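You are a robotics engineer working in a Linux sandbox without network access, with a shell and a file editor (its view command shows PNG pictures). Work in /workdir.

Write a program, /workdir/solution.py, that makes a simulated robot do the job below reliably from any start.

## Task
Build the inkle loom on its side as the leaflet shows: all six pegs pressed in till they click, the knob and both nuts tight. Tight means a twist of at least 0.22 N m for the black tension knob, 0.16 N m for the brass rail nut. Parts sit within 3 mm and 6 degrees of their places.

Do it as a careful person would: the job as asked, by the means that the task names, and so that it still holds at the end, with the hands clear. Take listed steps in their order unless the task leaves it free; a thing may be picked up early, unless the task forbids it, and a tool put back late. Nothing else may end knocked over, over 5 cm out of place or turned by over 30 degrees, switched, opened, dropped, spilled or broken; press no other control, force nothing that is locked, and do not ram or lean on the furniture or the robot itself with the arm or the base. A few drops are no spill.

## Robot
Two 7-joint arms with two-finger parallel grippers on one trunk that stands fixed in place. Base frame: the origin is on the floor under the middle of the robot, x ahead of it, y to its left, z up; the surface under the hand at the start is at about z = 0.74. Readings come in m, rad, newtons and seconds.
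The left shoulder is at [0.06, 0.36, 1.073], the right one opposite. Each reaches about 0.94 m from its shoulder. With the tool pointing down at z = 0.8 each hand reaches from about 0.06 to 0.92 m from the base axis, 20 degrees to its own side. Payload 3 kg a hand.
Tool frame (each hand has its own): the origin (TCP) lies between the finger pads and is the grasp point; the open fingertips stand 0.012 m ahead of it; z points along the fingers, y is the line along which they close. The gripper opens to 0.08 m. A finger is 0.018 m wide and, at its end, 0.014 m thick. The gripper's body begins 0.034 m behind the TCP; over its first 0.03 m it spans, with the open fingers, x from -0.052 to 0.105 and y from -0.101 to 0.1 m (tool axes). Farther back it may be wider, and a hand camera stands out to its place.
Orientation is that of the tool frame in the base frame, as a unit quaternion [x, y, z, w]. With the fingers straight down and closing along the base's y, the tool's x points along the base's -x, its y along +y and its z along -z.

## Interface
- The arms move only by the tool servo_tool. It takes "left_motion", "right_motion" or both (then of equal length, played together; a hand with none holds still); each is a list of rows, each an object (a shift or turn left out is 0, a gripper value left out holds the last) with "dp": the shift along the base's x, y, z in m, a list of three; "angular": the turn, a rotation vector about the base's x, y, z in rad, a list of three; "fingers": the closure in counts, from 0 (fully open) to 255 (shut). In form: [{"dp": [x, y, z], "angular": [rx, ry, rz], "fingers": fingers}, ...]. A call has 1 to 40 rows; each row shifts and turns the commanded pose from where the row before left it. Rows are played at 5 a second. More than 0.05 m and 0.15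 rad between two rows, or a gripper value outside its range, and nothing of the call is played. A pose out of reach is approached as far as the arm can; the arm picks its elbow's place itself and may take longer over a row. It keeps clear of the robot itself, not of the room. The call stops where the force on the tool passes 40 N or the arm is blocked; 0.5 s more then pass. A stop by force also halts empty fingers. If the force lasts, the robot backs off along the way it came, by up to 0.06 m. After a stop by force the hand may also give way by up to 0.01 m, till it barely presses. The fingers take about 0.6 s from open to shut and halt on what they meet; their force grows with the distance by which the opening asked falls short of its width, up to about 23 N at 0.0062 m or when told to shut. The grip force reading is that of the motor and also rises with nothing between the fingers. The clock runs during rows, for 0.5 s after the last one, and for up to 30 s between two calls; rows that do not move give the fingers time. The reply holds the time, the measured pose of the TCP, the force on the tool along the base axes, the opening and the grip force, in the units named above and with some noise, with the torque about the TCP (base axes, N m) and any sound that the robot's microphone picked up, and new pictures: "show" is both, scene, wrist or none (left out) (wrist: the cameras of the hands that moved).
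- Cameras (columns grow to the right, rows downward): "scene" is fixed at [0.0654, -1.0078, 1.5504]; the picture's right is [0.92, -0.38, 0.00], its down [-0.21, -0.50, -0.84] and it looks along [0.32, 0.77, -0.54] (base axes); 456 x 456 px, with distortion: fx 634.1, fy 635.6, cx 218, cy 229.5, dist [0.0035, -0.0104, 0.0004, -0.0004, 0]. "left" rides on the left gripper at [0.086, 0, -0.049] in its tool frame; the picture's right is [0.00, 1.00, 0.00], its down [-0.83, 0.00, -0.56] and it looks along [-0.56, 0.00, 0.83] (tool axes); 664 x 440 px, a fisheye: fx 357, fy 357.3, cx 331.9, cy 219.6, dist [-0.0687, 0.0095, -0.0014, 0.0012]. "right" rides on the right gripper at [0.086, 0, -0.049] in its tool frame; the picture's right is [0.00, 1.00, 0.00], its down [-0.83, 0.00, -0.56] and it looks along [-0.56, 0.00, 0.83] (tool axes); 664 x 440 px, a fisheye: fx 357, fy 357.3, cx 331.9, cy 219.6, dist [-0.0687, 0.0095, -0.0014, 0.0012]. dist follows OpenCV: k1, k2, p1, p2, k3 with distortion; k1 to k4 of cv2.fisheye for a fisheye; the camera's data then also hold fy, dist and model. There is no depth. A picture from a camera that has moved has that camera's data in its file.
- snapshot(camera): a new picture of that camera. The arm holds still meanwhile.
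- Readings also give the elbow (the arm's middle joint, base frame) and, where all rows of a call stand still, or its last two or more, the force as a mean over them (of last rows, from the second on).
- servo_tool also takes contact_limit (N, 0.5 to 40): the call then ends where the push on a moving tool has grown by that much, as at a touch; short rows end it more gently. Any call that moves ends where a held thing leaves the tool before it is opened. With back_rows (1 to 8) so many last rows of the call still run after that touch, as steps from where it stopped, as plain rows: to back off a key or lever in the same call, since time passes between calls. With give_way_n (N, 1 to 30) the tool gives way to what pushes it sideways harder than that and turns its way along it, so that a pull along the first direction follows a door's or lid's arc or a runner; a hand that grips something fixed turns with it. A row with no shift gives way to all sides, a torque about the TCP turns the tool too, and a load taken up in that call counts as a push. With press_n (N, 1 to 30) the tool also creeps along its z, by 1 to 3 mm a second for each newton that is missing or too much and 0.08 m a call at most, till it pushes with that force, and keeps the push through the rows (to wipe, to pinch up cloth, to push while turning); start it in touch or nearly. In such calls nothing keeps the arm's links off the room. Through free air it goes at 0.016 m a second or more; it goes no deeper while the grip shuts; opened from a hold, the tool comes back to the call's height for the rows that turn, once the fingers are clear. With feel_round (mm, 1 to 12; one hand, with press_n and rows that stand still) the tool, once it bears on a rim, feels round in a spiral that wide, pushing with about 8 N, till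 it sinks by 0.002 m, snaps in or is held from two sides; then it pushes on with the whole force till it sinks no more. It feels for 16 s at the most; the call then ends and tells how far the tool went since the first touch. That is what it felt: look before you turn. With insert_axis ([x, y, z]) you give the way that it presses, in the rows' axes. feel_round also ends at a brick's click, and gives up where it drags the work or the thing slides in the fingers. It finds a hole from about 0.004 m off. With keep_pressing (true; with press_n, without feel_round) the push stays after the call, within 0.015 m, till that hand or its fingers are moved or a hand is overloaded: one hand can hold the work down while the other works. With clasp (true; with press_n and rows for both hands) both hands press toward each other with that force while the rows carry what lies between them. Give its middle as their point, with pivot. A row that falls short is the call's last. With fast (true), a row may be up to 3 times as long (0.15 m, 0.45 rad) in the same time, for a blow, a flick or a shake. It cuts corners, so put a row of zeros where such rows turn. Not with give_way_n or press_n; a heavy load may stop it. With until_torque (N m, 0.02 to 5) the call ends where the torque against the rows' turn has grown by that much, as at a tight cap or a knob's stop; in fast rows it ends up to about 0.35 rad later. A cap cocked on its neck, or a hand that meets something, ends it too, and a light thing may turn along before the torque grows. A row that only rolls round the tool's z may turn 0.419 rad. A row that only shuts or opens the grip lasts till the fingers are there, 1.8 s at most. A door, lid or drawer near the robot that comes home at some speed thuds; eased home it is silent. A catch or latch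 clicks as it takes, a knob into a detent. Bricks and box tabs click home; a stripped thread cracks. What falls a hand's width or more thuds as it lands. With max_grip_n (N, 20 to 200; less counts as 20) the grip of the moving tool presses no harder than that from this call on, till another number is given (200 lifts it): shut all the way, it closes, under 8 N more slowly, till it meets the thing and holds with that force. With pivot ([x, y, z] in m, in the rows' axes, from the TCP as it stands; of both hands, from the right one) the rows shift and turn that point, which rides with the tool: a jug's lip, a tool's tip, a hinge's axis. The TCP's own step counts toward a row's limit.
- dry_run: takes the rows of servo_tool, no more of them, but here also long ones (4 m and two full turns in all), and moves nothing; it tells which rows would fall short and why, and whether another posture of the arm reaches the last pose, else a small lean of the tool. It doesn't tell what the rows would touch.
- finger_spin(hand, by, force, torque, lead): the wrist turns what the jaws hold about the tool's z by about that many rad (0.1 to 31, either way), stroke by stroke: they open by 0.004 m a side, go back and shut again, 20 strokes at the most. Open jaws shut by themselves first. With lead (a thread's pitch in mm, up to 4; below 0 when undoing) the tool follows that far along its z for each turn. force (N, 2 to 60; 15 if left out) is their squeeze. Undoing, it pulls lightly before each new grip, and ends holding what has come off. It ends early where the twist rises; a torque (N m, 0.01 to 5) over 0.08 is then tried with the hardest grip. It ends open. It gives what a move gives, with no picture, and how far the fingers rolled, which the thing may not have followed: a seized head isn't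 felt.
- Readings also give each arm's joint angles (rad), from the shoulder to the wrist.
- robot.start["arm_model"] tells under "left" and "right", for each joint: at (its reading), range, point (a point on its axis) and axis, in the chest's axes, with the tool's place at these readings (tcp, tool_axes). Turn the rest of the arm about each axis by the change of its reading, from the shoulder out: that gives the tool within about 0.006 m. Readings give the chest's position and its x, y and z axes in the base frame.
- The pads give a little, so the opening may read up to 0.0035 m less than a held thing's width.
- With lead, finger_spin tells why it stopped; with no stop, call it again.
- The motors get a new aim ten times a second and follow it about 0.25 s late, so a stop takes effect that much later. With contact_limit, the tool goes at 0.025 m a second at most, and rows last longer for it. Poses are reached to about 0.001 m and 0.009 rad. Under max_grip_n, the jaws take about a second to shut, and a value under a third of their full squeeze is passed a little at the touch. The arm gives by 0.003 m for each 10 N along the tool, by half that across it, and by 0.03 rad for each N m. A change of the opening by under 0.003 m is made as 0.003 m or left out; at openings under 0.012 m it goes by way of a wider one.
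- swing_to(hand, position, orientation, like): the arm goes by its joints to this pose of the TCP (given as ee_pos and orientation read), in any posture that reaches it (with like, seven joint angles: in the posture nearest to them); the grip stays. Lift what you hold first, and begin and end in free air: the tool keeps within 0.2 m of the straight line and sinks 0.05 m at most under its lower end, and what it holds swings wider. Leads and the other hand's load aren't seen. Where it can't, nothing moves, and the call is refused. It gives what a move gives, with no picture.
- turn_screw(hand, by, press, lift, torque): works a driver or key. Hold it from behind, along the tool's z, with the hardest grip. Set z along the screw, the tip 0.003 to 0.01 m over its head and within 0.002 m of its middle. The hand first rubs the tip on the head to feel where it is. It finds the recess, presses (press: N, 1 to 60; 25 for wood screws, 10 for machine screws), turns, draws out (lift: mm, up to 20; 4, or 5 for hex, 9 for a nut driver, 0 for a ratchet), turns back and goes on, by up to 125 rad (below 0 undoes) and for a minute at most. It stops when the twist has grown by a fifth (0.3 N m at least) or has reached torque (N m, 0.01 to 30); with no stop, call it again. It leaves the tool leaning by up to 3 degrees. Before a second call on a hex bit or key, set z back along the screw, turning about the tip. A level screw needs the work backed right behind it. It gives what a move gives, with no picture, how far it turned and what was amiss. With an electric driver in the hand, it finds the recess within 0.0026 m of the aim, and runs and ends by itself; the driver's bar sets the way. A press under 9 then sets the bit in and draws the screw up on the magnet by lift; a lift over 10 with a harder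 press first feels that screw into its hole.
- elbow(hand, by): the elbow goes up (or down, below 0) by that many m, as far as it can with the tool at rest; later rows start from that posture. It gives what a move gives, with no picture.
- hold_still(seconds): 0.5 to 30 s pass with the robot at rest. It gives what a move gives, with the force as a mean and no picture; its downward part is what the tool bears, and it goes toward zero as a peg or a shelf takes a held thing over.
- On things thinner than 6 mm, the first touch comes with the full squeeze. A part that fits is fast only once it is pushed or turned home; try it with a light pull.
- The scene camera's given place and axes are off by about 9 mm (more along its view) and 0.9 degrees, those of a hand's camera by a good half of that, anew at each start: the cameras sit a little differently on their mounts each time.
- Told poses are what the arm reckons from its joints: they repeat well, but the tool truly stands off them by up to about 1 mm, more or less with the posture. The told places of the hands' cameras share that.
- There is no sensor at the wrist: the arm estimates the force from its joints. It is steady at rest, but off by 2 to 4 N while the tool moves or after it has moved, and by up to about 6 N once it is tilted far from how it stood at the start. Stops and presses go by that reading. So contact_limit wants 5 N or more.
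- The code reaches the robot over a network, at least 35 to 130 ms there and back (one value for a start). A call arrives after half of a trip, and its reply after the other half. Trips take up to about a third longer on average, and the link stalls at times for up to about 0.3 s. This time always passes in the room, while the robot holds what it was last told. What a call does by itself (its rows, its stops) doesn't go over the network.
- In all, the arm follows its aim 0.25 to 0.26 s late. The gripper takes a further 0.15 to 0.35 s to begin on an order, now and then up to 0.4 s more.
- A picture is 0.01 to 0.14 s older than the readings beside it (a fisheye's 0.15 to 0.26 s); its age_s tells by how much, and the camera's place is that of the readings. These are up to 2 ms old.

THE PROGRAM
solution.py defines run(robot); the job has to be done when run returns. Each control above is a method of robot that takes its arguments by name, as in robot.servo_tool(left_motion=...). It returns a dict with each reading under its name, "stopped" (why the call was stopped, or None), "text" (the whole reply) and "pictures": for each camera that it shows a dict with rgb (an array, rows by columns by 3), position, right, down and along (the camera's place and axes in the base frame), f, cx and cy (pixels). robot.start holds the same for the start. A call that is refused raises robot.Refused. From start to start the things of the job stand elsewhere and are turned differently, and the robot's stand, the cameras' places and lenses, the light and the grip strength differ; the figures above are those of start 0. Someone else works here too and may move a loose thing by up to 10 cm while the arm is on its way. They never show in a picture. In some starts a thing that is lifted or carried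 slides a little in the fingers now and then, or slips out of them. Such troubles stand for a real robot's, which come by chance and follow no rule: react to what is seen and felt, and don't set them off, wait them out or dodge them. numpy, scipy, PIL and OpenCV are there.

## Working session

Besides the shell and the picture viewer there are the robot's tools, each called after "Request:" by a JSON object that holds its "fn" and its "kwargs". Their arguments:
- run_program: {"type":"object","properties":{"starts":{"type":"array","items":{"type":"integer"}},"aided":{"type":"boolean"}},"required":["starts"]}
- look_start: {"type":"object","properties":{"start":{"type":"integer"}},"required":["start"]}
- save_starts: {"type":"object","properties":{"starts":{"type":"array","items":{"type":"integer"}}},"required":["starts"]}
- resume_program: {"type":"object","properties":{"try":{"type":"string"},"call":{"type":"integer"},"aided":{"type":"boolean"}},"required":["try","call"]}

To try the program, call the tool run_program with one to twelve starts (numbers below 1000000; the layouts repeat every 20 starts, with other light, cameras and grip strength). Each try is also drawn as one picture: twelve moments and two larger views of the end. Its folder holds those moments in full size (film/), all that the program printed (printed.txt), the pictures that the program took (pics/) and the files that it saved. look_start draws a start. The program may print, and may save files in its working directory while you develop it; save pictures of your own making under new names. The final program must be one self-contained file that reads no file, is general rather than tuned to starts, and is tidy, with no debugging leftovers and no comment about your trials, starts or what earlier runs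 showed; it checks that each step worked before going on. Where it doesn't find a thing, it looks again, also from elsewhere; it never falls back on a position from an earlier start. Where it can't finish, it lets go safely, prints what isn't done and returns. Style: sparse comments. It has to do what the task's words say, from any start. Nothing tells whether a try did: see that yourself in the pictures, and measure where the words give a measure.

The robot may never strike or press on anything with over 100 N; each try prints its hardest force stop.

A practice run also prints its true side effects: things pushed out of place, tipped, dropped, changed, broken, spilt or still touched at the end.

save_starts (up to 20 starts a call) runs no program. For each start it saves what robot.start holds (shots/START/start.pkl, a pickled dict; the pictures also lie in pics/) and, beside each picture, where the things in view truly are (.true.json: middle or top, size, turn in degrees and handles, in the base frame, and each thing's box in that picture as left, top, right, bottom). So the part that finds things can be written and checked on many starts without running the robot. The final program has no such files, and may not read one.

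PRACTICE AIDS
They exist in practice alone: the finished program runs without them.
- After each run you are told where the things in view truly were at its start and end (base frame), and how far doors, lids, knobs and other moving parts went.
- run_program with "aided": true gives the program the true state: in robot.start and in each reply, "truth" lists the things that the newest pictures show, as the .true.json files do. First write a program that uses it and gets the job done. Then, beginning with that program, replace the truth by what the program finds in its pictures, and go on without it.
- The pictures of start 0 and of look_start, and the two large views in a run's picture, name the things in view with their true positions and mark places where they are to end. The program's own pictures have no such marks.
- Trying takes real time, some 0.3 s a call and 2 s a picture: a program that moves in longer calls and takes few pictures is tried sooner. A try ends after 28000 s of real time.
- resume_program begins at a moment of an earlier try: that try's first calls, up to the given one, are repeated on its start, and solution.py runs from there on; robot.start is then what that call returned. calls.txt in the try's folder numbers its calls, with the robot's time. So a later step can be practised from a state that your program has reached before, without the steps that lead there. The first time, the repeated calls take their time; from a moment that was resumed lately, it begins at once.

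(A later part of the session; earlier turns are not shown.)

View /workdir/dev/a.png

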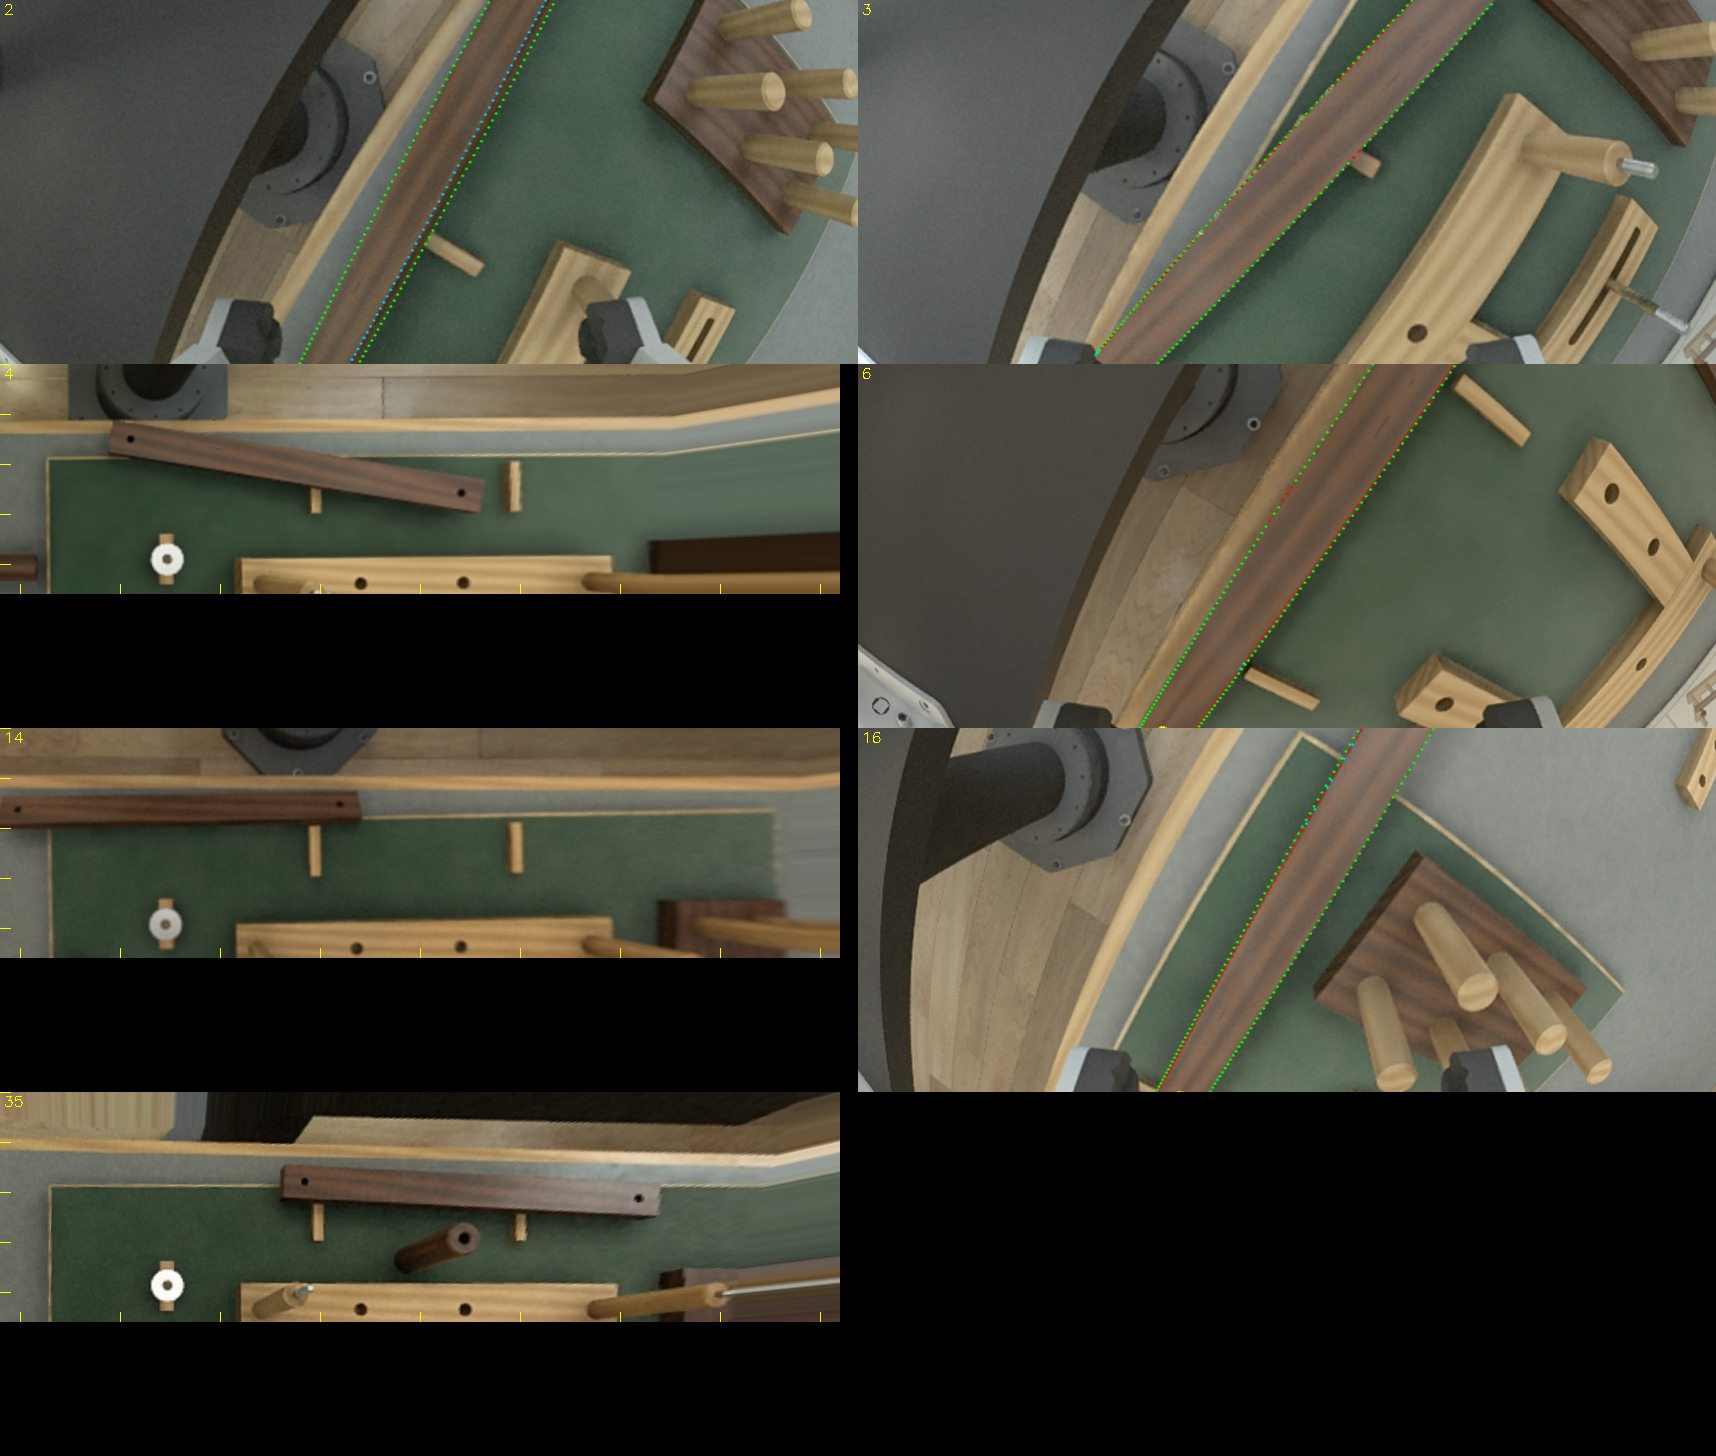

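```bash
cd /workdir; ls; ls src dev data; cat build.sh; cat src/1_base.py src/2_shapes.py
```

```text
build.sh
data
dev
pics
runs
shots
solution.py
src
start0
data:
11.pkl
13.pkl
14.pkl
16.pkl
18.pkl
19.pkl
2.pkl
3.pkl
35.pkl
4.pkl
5.pkl
6.pkl
lens11.pkl
lens13.pkl
lens14.pkl
lens16.pkl
lens18.pkl
lens19.pkl
lens2.pkl
lens3.pkl
lens35.pkl
lens4.pkl
lens5.pkl
lens6.pkl

dev:
__pycache__
a.png
b.png
ba.py
cam.py
col.pkl
col.py
collect.py
dims.py
dims2.py
dl.py
ex.py
fix0.npy
fix0left.npy
fix0right.npy
geo.py
good.pkl
knob.png
lab.py
leaf.png
leaf.py
leafs.png
m_scene0.png
m_scene1.png
mont.py
nut.png
parts.pkl
sleeve.png
sol.py
t.py
tab.py
top.png
tp.py
washer.png

src:
1_base.py
2_shapes.py
3_vision.py
4_arm.py
5_cell.py
#!/bin/bash
cat /workdir/src/[0-9]_*.py > /workdir/dev/sol.py
"""Builds the inkle loom: six pegs, washer, sleeve, knob, rail and two nuts."""
from collections import namedtuple
from dataclasses import dataclass
from itertools import product

import cv2
import numpy as np
from scipy.spatial.transform import Rotation

MM = 0.001
X, Y, Z = np.eye(3)
DOWN = np.diag([-1.0, 1.0, -1.0])
TABLE_Z, BOARD_Z, FRAME_Z = 0.74, 0.75, 0.769
SAFE_Z = 0.895


class Trouble(Exception):
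    """A step did not work out."""


# ---------------------------------------------------------------- geometry

def rot(vector):
    return Rotation.from_rotvec(vector).as_matrix()


def rotvec(matrix):
    return Rotation.from_matrix(matrix).as_rotvec()


def pose(position=(0, 0, 0), axes=np.eye(3)):
    T = np.eye(4)
    T[:3, :3], T[:3, 3] = axes, position
    return T


def inverse(T):
    return pose(-T[:3, 3] @ T[:3, :3], T[:3, :3].T)


def apply(T, points):
    return np.asarray(points) @ T[:3, :3].T + T[:3, 3]


def shifted(T, by):
    return pose(T[:3, 3] + by, T[:3, :3])


def length(v):
    return np.linalg.norm(v, axis=-1)


def unit(v):
    return v / (length(v)[..., None] + 1e-12)


def angle(a, b):
    return np.arctan2(length(np.cross(a, b)), np.dot(a, b))


def wrap(a):
    return (a + np.pi) % (2 * np.pi) - np.pi


def heading(v):
    return np.arctan2(v[1], v[0])


def turn_onto(a, b):
    """The smallest rotation that lays direction a along b."""
    axis = np.cross(a, b)
    return rot(unit(axis if length(axis) > 1e-9 else X) * angle(a, b))


def hand_axes(yaw, pitch=0.0):
    """Fingers down, closing level; a positive pitch raises the camera's side."""
    return rot(Z * yaw) @ rot(Y * pitch) @ DOWN


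# ---------------------------------------------------------------- shapes

Solid = namedtuple("Solid", "centre half round stuff")
Bore = namedtuple("Bore", "centre radius facing")


@dataclass(eq=False)
class Shape:
    name: str
    solids: list
    bores: list = ()


def block(x, y, z, stuff):
    low, high = np.array([x, y, z], float).T * MM
    return Solid((low + high) / 2, abs(high - low) / 2, False, stuff)


def rod(diameter, z, stuff, at=(0, 0)):
    half = np.array([diameter, diameter, z[1] - z[0]]) * MM / 2
    return Solid(np.array([*at, np.mean(z)]) * MM, half, True, stuff)


def bores(diameter, z, at=(0, 0)):
    return [Bore(np.array([*at, h]) * MM, diameter * MM / 2, facing) for h, facing in zip(z[::-1], (1, -1))]


# Sizes are in mm. The frame's origin is the middle of its long beam's upper face.
HOLES = [(-35, 145), (-35, 82), (-35, 0), (65, 0), (130, 82), (130, 145)]
BOLT, STUDS = (-125, 113), [(-160, 0), (160, 0)]
BOLT_TIP, STUD_TIP, POST_TOP = 86, 104, 80
SOCKETS = list(product((-60, 0, 60), (-27.5, 27.5)))

FRAME = Shape("frame", [
    block((-180, 180), (-25, 25), (-19, 0), "wood"),
    block((-56, -14), (25, 167), (-19, 0), "wood"),
    block((109, 151), (25, 167), (-19, 0), "wood"),
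    block((-180, -56), (92, 134), (-19, 0), "wood"),
    rod(8, (0, 57), "plain", BOLT), rod(8, (57, BOLT_TIP), "steel", BOLT),
    *[rod(19, (0, POST_TOP), "wood", at) for at in STUDS],
    *[rod(6, (POST_TOP, STUD_TIP), "steel", at) for at in STUDS],
], [bore for at in HOLES for bore in bores(12.3, (0,), at)])
BOARD = Shape("board", [block((-165, 165), (-370, 370), (-10, 0), "green")], [])
HOLDER = Shape("holder", [block((-85, 85), (-52.5, 52.5), (-18, 0), "dark wood")], [])
PEG = Shape("peg", [rod(19, (-80, 0), "wood"), rod(12, (-91, -80), "wood")], [])
WASHER = Shape("washer", [rod(31.8, (-1.5, 1.5), "steel")], bores(9.5, (-1.5, 1.5)))
SLEEVE = Shape("sleeve", [rod(27.8, (-35, 35), "dark wood")], bores(9, (-35, 35)))
KNOB = Shape("knob", [rod(37, (-4.7, 5.2), "black"), rod(19, (-11.5, -4.7), "black")], bores(8.5, (-11.5, 5.5)))
NUT = Shape("nut", [rod(23.2, (-4.7, 5.2), "brass"), rod(14, (-11.5, -4.7), "brass")], bores(6.4, (-11.5, 5.5)))
RAIL = Shape("rail", [block((-180, 180), (-16, 16), (-6, 6), "dark wood")],
             [bore for at in STUDS for bore in bores(7.4, (-6, 6), at)])


def hand_shape(opening):
    gap = opening / MM / 2
    fingers = [block((-9.5, 9.5), side * np.array([gap + inner, gap + outer]), z, "hand")
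               for side in (-1, 1)
               for inner, outer, z in ((0, 14, (-8, 12)), (3, 20, (-20, -8)), (6, 27, (-34, -20)))]
    return Shape("hand", fingers + [
        block((-24, 24), (-102, 102), (-60, -34), "hand"),
        block((-33, 33), (-102, 102), (-110, -60), "hand"),
        block((-53, -24), (-20, 20), (-88, -46), "hand"),
        block((66, 106), (-17, 17), (-72, -34), "camera"),
        block((-55, 55), (-90, 90), (-150, -110), "hand"),
        block((-55, 55), (-55, 55), (-280, -150), "hand"),
    ], [])


class Thing:
    """A shape at a pose, which is given in the frame of its parent if it has one."""

    def __init__(self, shape, local, parent=None):
        self.shape, self.local, self.parent = shape, local, parent

    @property
    def T(self):
        return self.local if self.parent is None else self.parent.T @ self.local

    @property
    def position(self):
        return self.T[:3, 3]

    @property
    def axis(self):
        return self.T[:3, 2]

    def put(self, T, parent=None):
        self.local, self.parent = T if parent is None else inverse(parent.T) @ T, parent
        return self

    def copy(self):
        return Thing(self.shape, self.T.copy())


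def surface_points(solid, spacing):
    ticks = [np.linspace(-h, h, int(2 * h / spacing) + 2) for h in solid.half]
    if solid.round:
        turn = np.linspace(0, 2 * np.pi, int(6.3 * solid.half[0] / spacing) + 8, endpoint=False)
        points = np.array([(solid.half[0] * np.cos(a), solid.half[0] * np.sin(a), z) for a in turn for z in ticks[2]])
    else:
        points = np.stack(np.meshgrid(*ticks), -1).reshape(-1, 3)
        points = points[(abs(points) > solid.half - 1e-9).any(1)]
    return points + solid.centre


def skin(shape, spacing=0.004):
    return np.vstack([surface_points(s, spacing) for s in shape.solids])


class Scene:
    """The solids of some things, for distances and sight lines."""

    def __init__(self, things):
        pairs = [(thing.T, solid) for thing in things for solid in thing.shape.solids]
        self.axes = np.array([T[:3, :3] for T, _ in pairs]).reshape(-1, 3, 3)
        self.centre = np.array([apply(T, s.centre) for T, s in pairs]).reshape(-1, 3)
        self.half = np.array([s.half for _, s in pairs]).reshape(-1, 3)
        self.round = np.array([s.round for _, s in pairs], bool)
        self.stuff = np.array([s.stuff for _, s in pairs] + ["nothing"])

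    def distances(self, points, which=slice(None)):
        q = abs((points - self.centre[which, None]) @ self.axes[which])
        rods = self.round[which]
        q[rods, :, :2] = np.hypot(q[rods, :, 0], q[rods, :, 1])[..., None]
        q -= self.half[which, None]
        q[rods, :, 1] = -1
        return length(np.maximum(q, 0)) + np.minimum(q.max(2), 0)

    def clearance(self, points, enough=0.03):
        middle = points.mean(0)
        near = self.distances(middle[None])[:, 0] < length(points - middle).max() + enough
        return min(self.distances(points, near).min(), enough) if near.any() else enough

    def toward(self, origin, points):
        """Drops the solids that lie well off the sight lines to the points."""
        middle = points.mean(0)
        line = origin + np.linspace(0, 1.6, 24)[:, None] * (middle - origin)
        near = self.distances(line).min(1) < 1.6 * length(points - middle).max() + length(line[1] - line[0])
        self.axes, self.centre, self.half, self.round = (v[near] for v in (self.axes, self.centre, self.half, self.round))
        self.stuff = self.stuff[np.append(near, True)]
        return self

    def cast(self, origin, rays):
        """How far each ray goes and what stuff it meets."""
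        o = (origin - self.centre[:, None]) @ self.axes
        d = rays @ self.axes + 1e-12
        a, b = (-self.half[:, None] - o) / d, (self.half[:, None] - o) / d
        enter, leave = np.minimum(a, b).max(2), np.maximum(a, b).min(2)
        o, d, radius = o[self.round, :, :2], d[self.round, :, :2], self.half[self.round, :1]
        dd, od = (d * d).sum(2), (o * d).sum(2)
        root = od * od - dd * ((o * o).sum(2) - radius ** 2)
        chord = np.sqrt(np.maximum(root, 0))
        enter[self.round] = np.maximum(enter[self.round], (-od - chord) / dd)
        leave[self.round] = np.where(root > 0, np.minimum(leave[self.round], (chord - od) / dd), -1)
        reach = np.vstack([np.where((enter < leave) & (enter > 0), enter, np.inf), np.full(len(rays), 9.0)])
        return reach.min(0), self.stuff[reach.argmin(0)]
```

```bash
cd /workdir; cat src/3_vision.py
```

```text
# ---------------------------------------------------------------- pictures

CAMERA = np.array([0.086, 0.0, -0.049])
GAZE = np.array([-0.5625, 0.0, 0.8268])
BOARD_TONE = np.array([-0.22, -0.19, -0.5])
SILHOUETTE, CREASE, BORE = range(3)


class Lens:
    """What is learnt of one camera: its mounting error (a shift, then a turn) and its grey."""

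    def __init__(self):
        self.error, self.grey = np.zeros(6), None


class View:
    """A picture of a hand's fisheye camera."""

    def __init__(self, picture, hand, lens):
        self.picture, self.hand, self.lens = picture, hand, lens
        axes = np.array([picture["right"], picture["down"], picture["along"]]).T
        self.told = pose(picture["position"], rot(rotvec(axes)))
        self.focal = np.array([picture["f"], picture["fy"]])
        self.middle = np.array([picture["cx"], picture["cy"]])
        self.bend = np.append(picture["dist"][3::-1], 1)
        self.rgb = picture["rgb"].astype(np.float32)
        if lens.grey is None:
            spots = self.project(np.mgrid[0.35:0.66:0.004, -0.3:0.3:0.004, BOARD_Z:1][..., 0].T)
            seen = tones(sample(cv2.blur(self.rgb, (5, 5)), spots)[self.shows(spots)])
            lens.grey = np.median(seen[seen[:, 0] < np.percentile(seen[:, 0], 40)], 0) - BOARD_TONE

    @property
    def T(self):
        return self.told @ pose(self.lens.error[:3], rot(self.lens.error[3:]))

    def project(self, points):
        q = apply(inverse(self.T), points)
        r = length(q[..., :2]) + 1e-12
        theta = np.arctan2(r, q[..., 2])
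        return self.middle + self.focal * q[..., :2] * (theta * np.polyval(self.bend, theta ** 2) / r)[..., None]

    def rays(self, pixels):
        q = (np.asarray(pixels, float) - self.middle) / self.focal
        theta = bent = length(q)
        for _ in range(8):
            theta = bent / np.polyval(self.bend, theta ** 2)
        return np.concatenate([unit(q) * np.sin(theta)[..., None], np.cos(theta)[..., None]], -1) @ self.T[:3, :3].T

    def on_level(self, pixels, z):
        rays, eye = self.rays(pixels), self.T[:3, 3]
        return eye + rays * ((z - eye[2]) / np.minimum(rays[..., 2:], -0.01))

    def pixels(self):
        return np.mgrid[:self.rgb.shape[1], :self.rgb.shape[0]].T

    def shows(self, pixels, margin=6):
        size = np.array(self.rgb.shape[1::-1])
        inside = ((pixels > margin) & (pixels < size - 1 - margin)).all(-1)
        return inside & (length((pixels - self.middle) / self.focal) < 0.95)

    def mask(self, things, grow=0):
        image = np.zeros(self.rgb.shape[:2], np.uint8)
        for thing in things:
            for solid in thing.shape.solids:
                pixels = self.project(apply(thing.T, surface_points(solid, 0.03)))
                pixels = pixels[length((pixels - self.middle) / self.focal) < 1.3]
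                if len(pixels):
                    cv2.fillConvexPoly(image, cv2.convexHull(np.int32(pixels * 8)), 1, shift=3)
        return cv2.dilate(image, np.ones((2 * grow + 1,) * 2)) > 0

    def fingers(self):
        return self.mask([Thing(Shape("fingers", self.hand.shape.solids[:6], []), self.hand.T)], 8)

    def likeness(self, stuff):
        return likeness(stuff, tones(cv2.GaussianBlur(self.rgb, (0, 0), 1.0)) - self.lens.grey)


def sample(image, pixels):
    pixels = pixels.astype(np.float32)
    return cv2.remap(image, pixels[..., 0], pixels[..., 1], cv2.INTER_LINEAR, borderMode=cv2.BORDER_REPLICATE)


def tones(rgb):
    """Red over green, blue over green and brightness, all as logarithms."""
    red, green, blue = np.moveaxis(np.log(rgb + 4), -1, 0)
    return np.stack([red - green, blue - green, green], -1)


def ramp(x, zero, one):
    return np.clip((x - zero) / (one - zero), 0, 1)


def likeness(stuff, tone):
    red, blue, light = np.moveaxis(tone, -1, 0)
    if stuff == "green":
        return ramp(red, -0.06, -0.14)
    brass = ramp(blue - 0.2 * light, -0.5, -0.68)
    if stuff == "brass":
        return brass
    if stuff in ("wood", "dark wood"):
        dark = ramp(0.5 * red + 0.8 * blue - 0.35 * light, -0.1, 0.02)
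        return ramp(red, 0.07, 0.16) * (dark if stuff == "dark wood" else (1 - dark) * (1 - brass))
    neutral = ramp(red, -0.13, -0.05) * ramp(red, 0.2, 0.12) * ramp(blue, -0.3, -0.16)
    return neutral * (ramp(light, -0.35, -0.6) if stuff == "black" else ramp(light, -0.6, -0.2))


# ---------------------------------------------------------------- fitting shapes to edges

def circle(radius, spacing):
    turn = np.linspace(0, 2 * np.pi, max(12, int(6.3 * radius / spacing)), endpoint=False)
    return np.stack([np.cos(turn), np.sin(turn), 0 * turn], 1)


def outline(shape, eye, spacing):
    """Points on the edges that face the eye: place, tangent, outward way, kind and stuff."""
    found = []

    def add(points, tangent, outward, kind, stuff):
        found.append([np.broadcast_to(v, (len(points), *size))
                      for v, size in ((points, [3]), (tangent, [3]), (outward, [3]), (kind, []), (stuff, []))])

    def along(half):
        count = max(1, int(2 * half / spacing))
        return half * ((2 * np.arange(count)[:, None] + 1) / count - 1)

    for centre, half, is_round, stuff in shape.solids:
        e = eye - centre
        if stuff == "plain":
            continue
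        if is_round:
            radial = circle(half[0], spacing)
            side = radial @ e > half[0]
            for cap in (Z, -Z):
                face = cap @ e > half[2]
                r = radial[side | face]
                add(centre + r * half[0] + cap * half[2], np.cross(Z, r), r + cap, (side & face)[side | face] * CREASE, stuff)
            for sign in (1, -1) if length(e[:2]) > half[0] else ():
                r = rot(Z * (heading(e) + sign * np.arccos(half[0] / length(e[:2]))))[:, 0]
                add(centre + r * half[0] + Z * along(half[2]), Z, r, SILHOUETTE, stuff)
            continue
        for tangent, a, b in ((X, Y, Z), (Y, Z, X), (Z, X, Y)):
            for m, n in product((a, -a), (b, -b)):
                facing = [face @ e > abs(face @ half) for face in (m, n)]
                if any(facing):
                    add(centre + (m + n) * half + tangent * along(tangent @ half), tangent, m + n, all(facing) * CREASE, stuff)
    for centre, radius, facing in shape.bores:
        if facing * unit(eye - centre)[2] > 0.25:
            radial = circle(radius, spacing / 1.5)
            add(centre + radial * radius, np.cross(Z, radial), -radial, BORE, shape.solids[0].stuff)
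    return [np.concatenate(column) for column in zip(*found)]


def match_edges(view, thing, others, width):
    """For each visible edge point: its place on the thing, the way across, where the picture has it and how surely."""
    T, eye = thing.T, view.T[:3, 3]
    size = thing.shape.solids[0].half.max()
    spacing = max(length(T[:3, 3] - eye), 0.09) / view.focal[0] * (3 if size < 0.06 else 6)
    local, tangent, outward, kind, stuff = outline(thing.shape, apply(inverse(T), eye), spacing)
    points, tangent, outward = apply(T, local), tangent @ T[:3, :3].T, outward @ T[:3, :3].T
    across = unit(np.cross(points - eye, tangent))
    across *= np.sign((across * outward).sum(1))[:, None]
    pixels, depth = view.project(points), length(points - eye)
    scene = Scene([thing, view.hand, *others]).toward(eye, points)
    reach, behind = scene.cast(eye, unit(points + 0.9 * MM * across - eye))
    keep = view.shows(pixels) & (reach > depth - 3 * MM)
    keep &= ~((kind == SILHOUETTE) & (behind == stuff) & (reach < depth + 4 * MM))
    keep &= abs((unit(points - eye) * tangent).sum(1)) < 0.97
    kind = np.where((kind == SILHOUETTE) & (behind == stuff), CREASE, kind)
    local, points, tangent, across, pixels, kind, stuff = (
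        v[keep] for v in (local, points, tangent, across, pixels, kind, stuff))
    if not len(local):
        return local, pixels, pixels, np.zeros(0), kind
    run = unit(view.project(points + tangent * 1e-4) - pixels)
    normal = run[:, ::-1] * [1, -1]
    normal *= np.sign(((view.project(points + across * 1e-4) - pixels) * normal).sum(1))[:, None]
    steps = np.arange(-width - 3, width + 4)
    line = pixels[:, None] + steps[:, None] * normal[:, None]
    rgb = np.mean([sample(view.rgb, line + s * run[:, None]) for s in (-1.8, -0.6, 0.6, 1.8)], 0)
    change = (rgb[:, 3:-1] - rgb[:, 1:-3] + 0.3 * (rgb[:, 4:] - rgb[:, :-4])) / (rgb.mean(1, keepdims=True) + 12)
    brighter = change.mean(2)
    step = np.sqrt(brighter ** 2 + 5 * ((change - brighter[..., None]) ** 2).sum(2))
    before, peak, after = step[:, :-2], step[:, 1:-1], step[:, 2:]
    tone, like = tones(rgb) - view.lens.grey, np.zeros(rgb.shape[:2])
    for name in set(stuff):
        like[stuff == name] = likeness(name, tone[stuff == name])
    inside, outside = (like[:, :-6] + like[:, 1:-5]) / 2, (like[:, 6:] + like[:, 5:-1]) / 2
    apt = np.choose(kind[:, None], [(0.2 + 0.8 * inside) * (1 - 0.7 * outside),
                                    0.1 + 0.5 * inside * outside,
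                                    (0.4 + 0.6 * inside) * (brighter[:, 1:-1] < 0)])
    score = apt * (peak >= np.maximum(before, after)) * peak ** 2 / (peak ** 2 + 0.15 ** 2)
    best = np.arange(len(score)), (score * np.exp(-0.5 * (steps[3:-3] / width) ** 2)).argmax(1)
    offset = steps[3:-3][best[1]] + np.clip((after - before) / (2 * (2 * peak - before - after) + 1e-9), -0.5, 0.5)[best]
    return local, normal, pixels + offset[:, None] * normal, score[best], kind


def fit(thing, views, others, slack, widths=(6, 4, 2), lens=False):
    """Moves the thing onto its edges in the pictures and returns how well they agree, from 0 to 1.

    slack tells how far it may be off: shifts in mm and turns in degrees, in its parent's axes.
    """
    axes = np.eye(3) if thing.parent is None else thing.parent.T[:3, :3]
    sigma = np.array([*slack, 6, 6, 6, 0.6, 0.6, 0.6]) * np.tile([MM] * 3 + [np.pi / 180] * 3, 2) + 1e-7
    count, moved = 12 if lens else 6, np.append(np.zeros(6), views[0].lens.error)
    for width in widths:
        matches = [match_edges(view, thing, others, width) for view in views]
        weight, kind = (np.concatenate([m[k] for m in matches]) for k in (3, 4))
        if len(weight) < 12:
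            return 0.0
        for _ in range(3):
            rows, misses = [], []
            for view, (local, normal, seen, *_) in zip(views, matches):
                points, camera = apply(thing.T, local), view.T
                spots = view.project(points[:, None] + np.eye(4, 3, -1) * 1e-5)
                pull = ((spots[:, 1:] - spots[:, :1]) @ normal[..., None])[..., 0] * 1e5
                misses.append(((seen - spots[:, 0]) * normal).sum(1))
                rows.append(np.hstack([pull @ axes, np.cross(points - thing.position, pull) @ axes,
                                       -pull @ camera[:3, :3], -np.cross(points - camera[:3, 3], pull) @ camera[:3, :3]]))
            J, miss = np.vstack(rows)[:, :count], np.concatenate(misses)
            w = weight / (1 + (miss / (0.3 * width)) ** 2) * np.where(kind == BORE, 3, 1) / (0.5 * width) ** 2
            step = np.linalg.solve(J.T @ (J * w[:, None]) + np.diag(sigma[:count] ** -2.0),
                                   J.T @ (w * miss) - (moved / sigma ** 2)[:count])
            moved[:count] += step
            thing.put(pose(thing.position + axes @ step[:3], rot(axes @ step[3:6]) @ thing.T[:3, :3]), thing.parent)
            if lens:
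                views[0].lens.error = moved[6:].copy()
    return float((weight * np.exp(-0.5 * (miss / 1.2) ** 2)).sum() / np.where(kind == CREASE, 0.6, 1).sum())


# ---------------------------------------------------------------- finding things

def find_flat(shape, views, z, yaws, hidden=(), allowed=None):
    """The pose at which a flat thing's footprint best matches its colour, and that match."""
    cell, band, corner = 0.003, 6, np.array([0.05, -0.9])
    grid = np.mgrid[corner[0]:1.05:cell, corner[1]:0.9:cell, z:z + 0.5][..., 0].transpose(1, 2, 0)
    total, weight = np.zeros(grid.shape[:2]), np.full(grid.shape[:2], 1e-6)
    for view in views:
        pixels = view.project(grid)
        free = sample(np.float32(~(view.fingers() | view.mask(hidden, 2))), pixels) * view.shows(pixels)
        free = free / length(grid - view.T[:3, 3]) ** 4
        total += free * (sample(np.float32(view.likeness(shape.solids[0].stuff)), pixels) - 0.3)
        weight += free
    chart = np.float32(total / weight if allowed is None else np.where(allowed(grid), total / weight, -0.3))
    plates = [s for s in shape.solids if not s.round]
    radius = int(max(length(abs(s.centre) + s.half) for s in plates) / cell) + band
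    best = (-1, None)
    for yaw in yaws:
        inner = np.zeros((2 * radius + 1,) * 2, np.uint8)
        for plate in plates:
            corners = (surface_points(plate, 9) @ rot(Z * yaw).T)[:, 1::-1] / cell + radius
            cv2.fillConvexPoly(inner, cv2.convexHull(np.int32(corners * 8)), 1, shift=3)
        disc = cv2.getStructuringElement(cv2.MORPH_ELLIPSE, (2 * band + 1,) * 2)
        outer, inner = cv2.dilate(inner, disc) - inner, inner - cv2.erode(inner, disc)
        score = cv2.filter2D(chart, -1, np.float32(inner / inner.sum() - outer / outer.sum()), borderType=cv2.BORDER_CONSTANT)
        at = np.unravel_index(score.argmax(), score.shape)
        if score[at] > best[0]:
            best = score[at], pose(grid[at], rot(Z * yaw))
    return best[1], best[0]


def fit_best(thing, nudges, views, others, slack, widths=(6, 4, 2)):
    """Fits from several first poses and keeps the best."""
    trials = [Thing(thing.shape, None).put(T, thing.parent) for T in nudges]
    qualities = [fit(trial, views, others, slack, widths) for trial in trials]
    thing.local = trials[np.argmax(qualities)].local
    return max(qualities)


def blobs(view, shape, known, z):
    """Places at height z of the patches that have the shape's colour and about its size, with their likelihood."""
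    like = view.likeness(shape.solids[0].stuff)
    free = view.shows(view.pixels()) & ~view.fingers() & ~view.mask(known, 2)
    mask = cv2.morphologyEx(np.uint8((like > 0.5) & free), cv2.MORPH_OPEN, np.ones((4, 4)))
    count, labels, stats, middles = cv2.connectedComponentsWithStats(mask)
    width, height = 2 * shape.solids[0].half[1:]
    found = []
    for k in range(1, count):
        place = view.on_level(middles[k], z)
        area = stats[k, 4] * (length(place - view.T[:3, 3]) / view.focal[0]) ** 2 / (0.8 * width * max(width, height))
        if 0.2 < area < 3:
            found.append((place, like[labels == k].mean() * min(area, 1, 1.5 / area)))
    return found


def overlap(thing, view, like, known):
    """How well the thing's silhouette covers its colour, from 0 to 1."""
    mask = view.mask([thing])
    near = (cv2.dilate(np.uint8(mask), np.ones((17, 17))) > 0) & ~(known & ~mask)
    return like[mask].sum() / (mask.sum() + like[near & ~mask].sum() + 1e-6)


def crossing(views, pixels, near):
    """The point where the pixels' sight lines meet, drawn weakly toward near."""
    normal, right = 1e-3 * np.eye(3), 1e-3 * near
    for view, pixel in zip(views, pixels):
        ray = view.rays(pixel)
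        across = np.eye(3) - np.outer(ray, ray)
        normal, right = normal + across, right + across @ view.T[:3, 3]
    return np.linalg.solve(normal, right)


def darkest_spot(view, shape, place):
    scale = view.focal[0] / length(place - view.T[:3, 3])
    light, size = tones(view.rgb)[..., 2], shape.bores[0].radius * scale
    contrast = cv2.GaussianBlur(light, (0, 0), 1.5 * size) - cv2.GaussianBlur(light, (0, 0), 0.5 * size)
    contrast[length(view.pixels() - view.project(place)) > shape.solids[0].half.max() * scale] = 0
    return np.unravel_index(contrast.argmax(), contrast.shape)[::-1]


def recognise(shape, views, guess, others):
    """Finds a round part near the guess, however it lies. Returns it and how well it fits."""
    stuff = shape.solids[0].stuff
    alike = [thing for thing in others if thing.shape.solids[0].stuff == stuff]
    seen = [[place for place, _ in blobs(view, shape, alike, guess[2]) if length(place - guess) < 0.05] for view in views]
    pixels = [view.project(min(places, key=lambda place: length(place - guess), default=guess)) for view, places in zip(views, seen)]
    middle = crossing(views, pixels, guess)
    colours = [(view, view.likeness(stuff), view.mask(alike, 2)) for view in views]

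    def cover(thing):
        return np.mean([overlap(thing, *colour) for colour in colours])

    def turns(tilts):
        return [rot(Z * yaw) @ rot(Y * tilt) for tilt in np.radians(tilts)
                for yaw in np.radians(np.arange(0, 360, 30 if 0 < tilt < 3 else 360))]

    trials = []
    for axes in turns({"sleeve": (0, 90), "washer": (0,), "peg": (90,)}.get(shape.name, (0, 45, 90, 180))):
        thing = Thing(shape, pose(middle - axes @ shape.solids[0].centre, axes))
        centres = [view.pixels()[view.mask([thing])] for view in views]
        if all(len(c) for c in centres):
            trials.append(thing.put(shifted(thing.T, middle - crossing(views, [c.mean(0) for c in centres], middle))))
    groups = [trials]
    if shape.name in ("knob", "nut"):
        mouth = crossing(views, [darkest_spot(view, shape, middle) for view in views], middle)
        groups.append([Thing(shape, pose(mouth - axes @ shape.bores[int(axes[2, 2] < 0)].centre, axes)) for axes in turns((0, 25, 180))])
    scored = [(0.0, Thing(shape, pose(guess)))]
    for group in groups:
        for thing in sorted(group, key=lambda thing: -cover(thing) - (abs(thing.axis[2]) > 0.99))[:7]:
            quality = fit(thing, views, others, (6, 6, 6, 20, 20, 20), (6, 4, 3, 2))
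            scored.append((quality * np.sqrt(cover(thing)), thing))
    scored.sort(key=lambda pair: -pair[0])
    global DEBUG; DEBUG = scored
    return scored[0][::-1]
```

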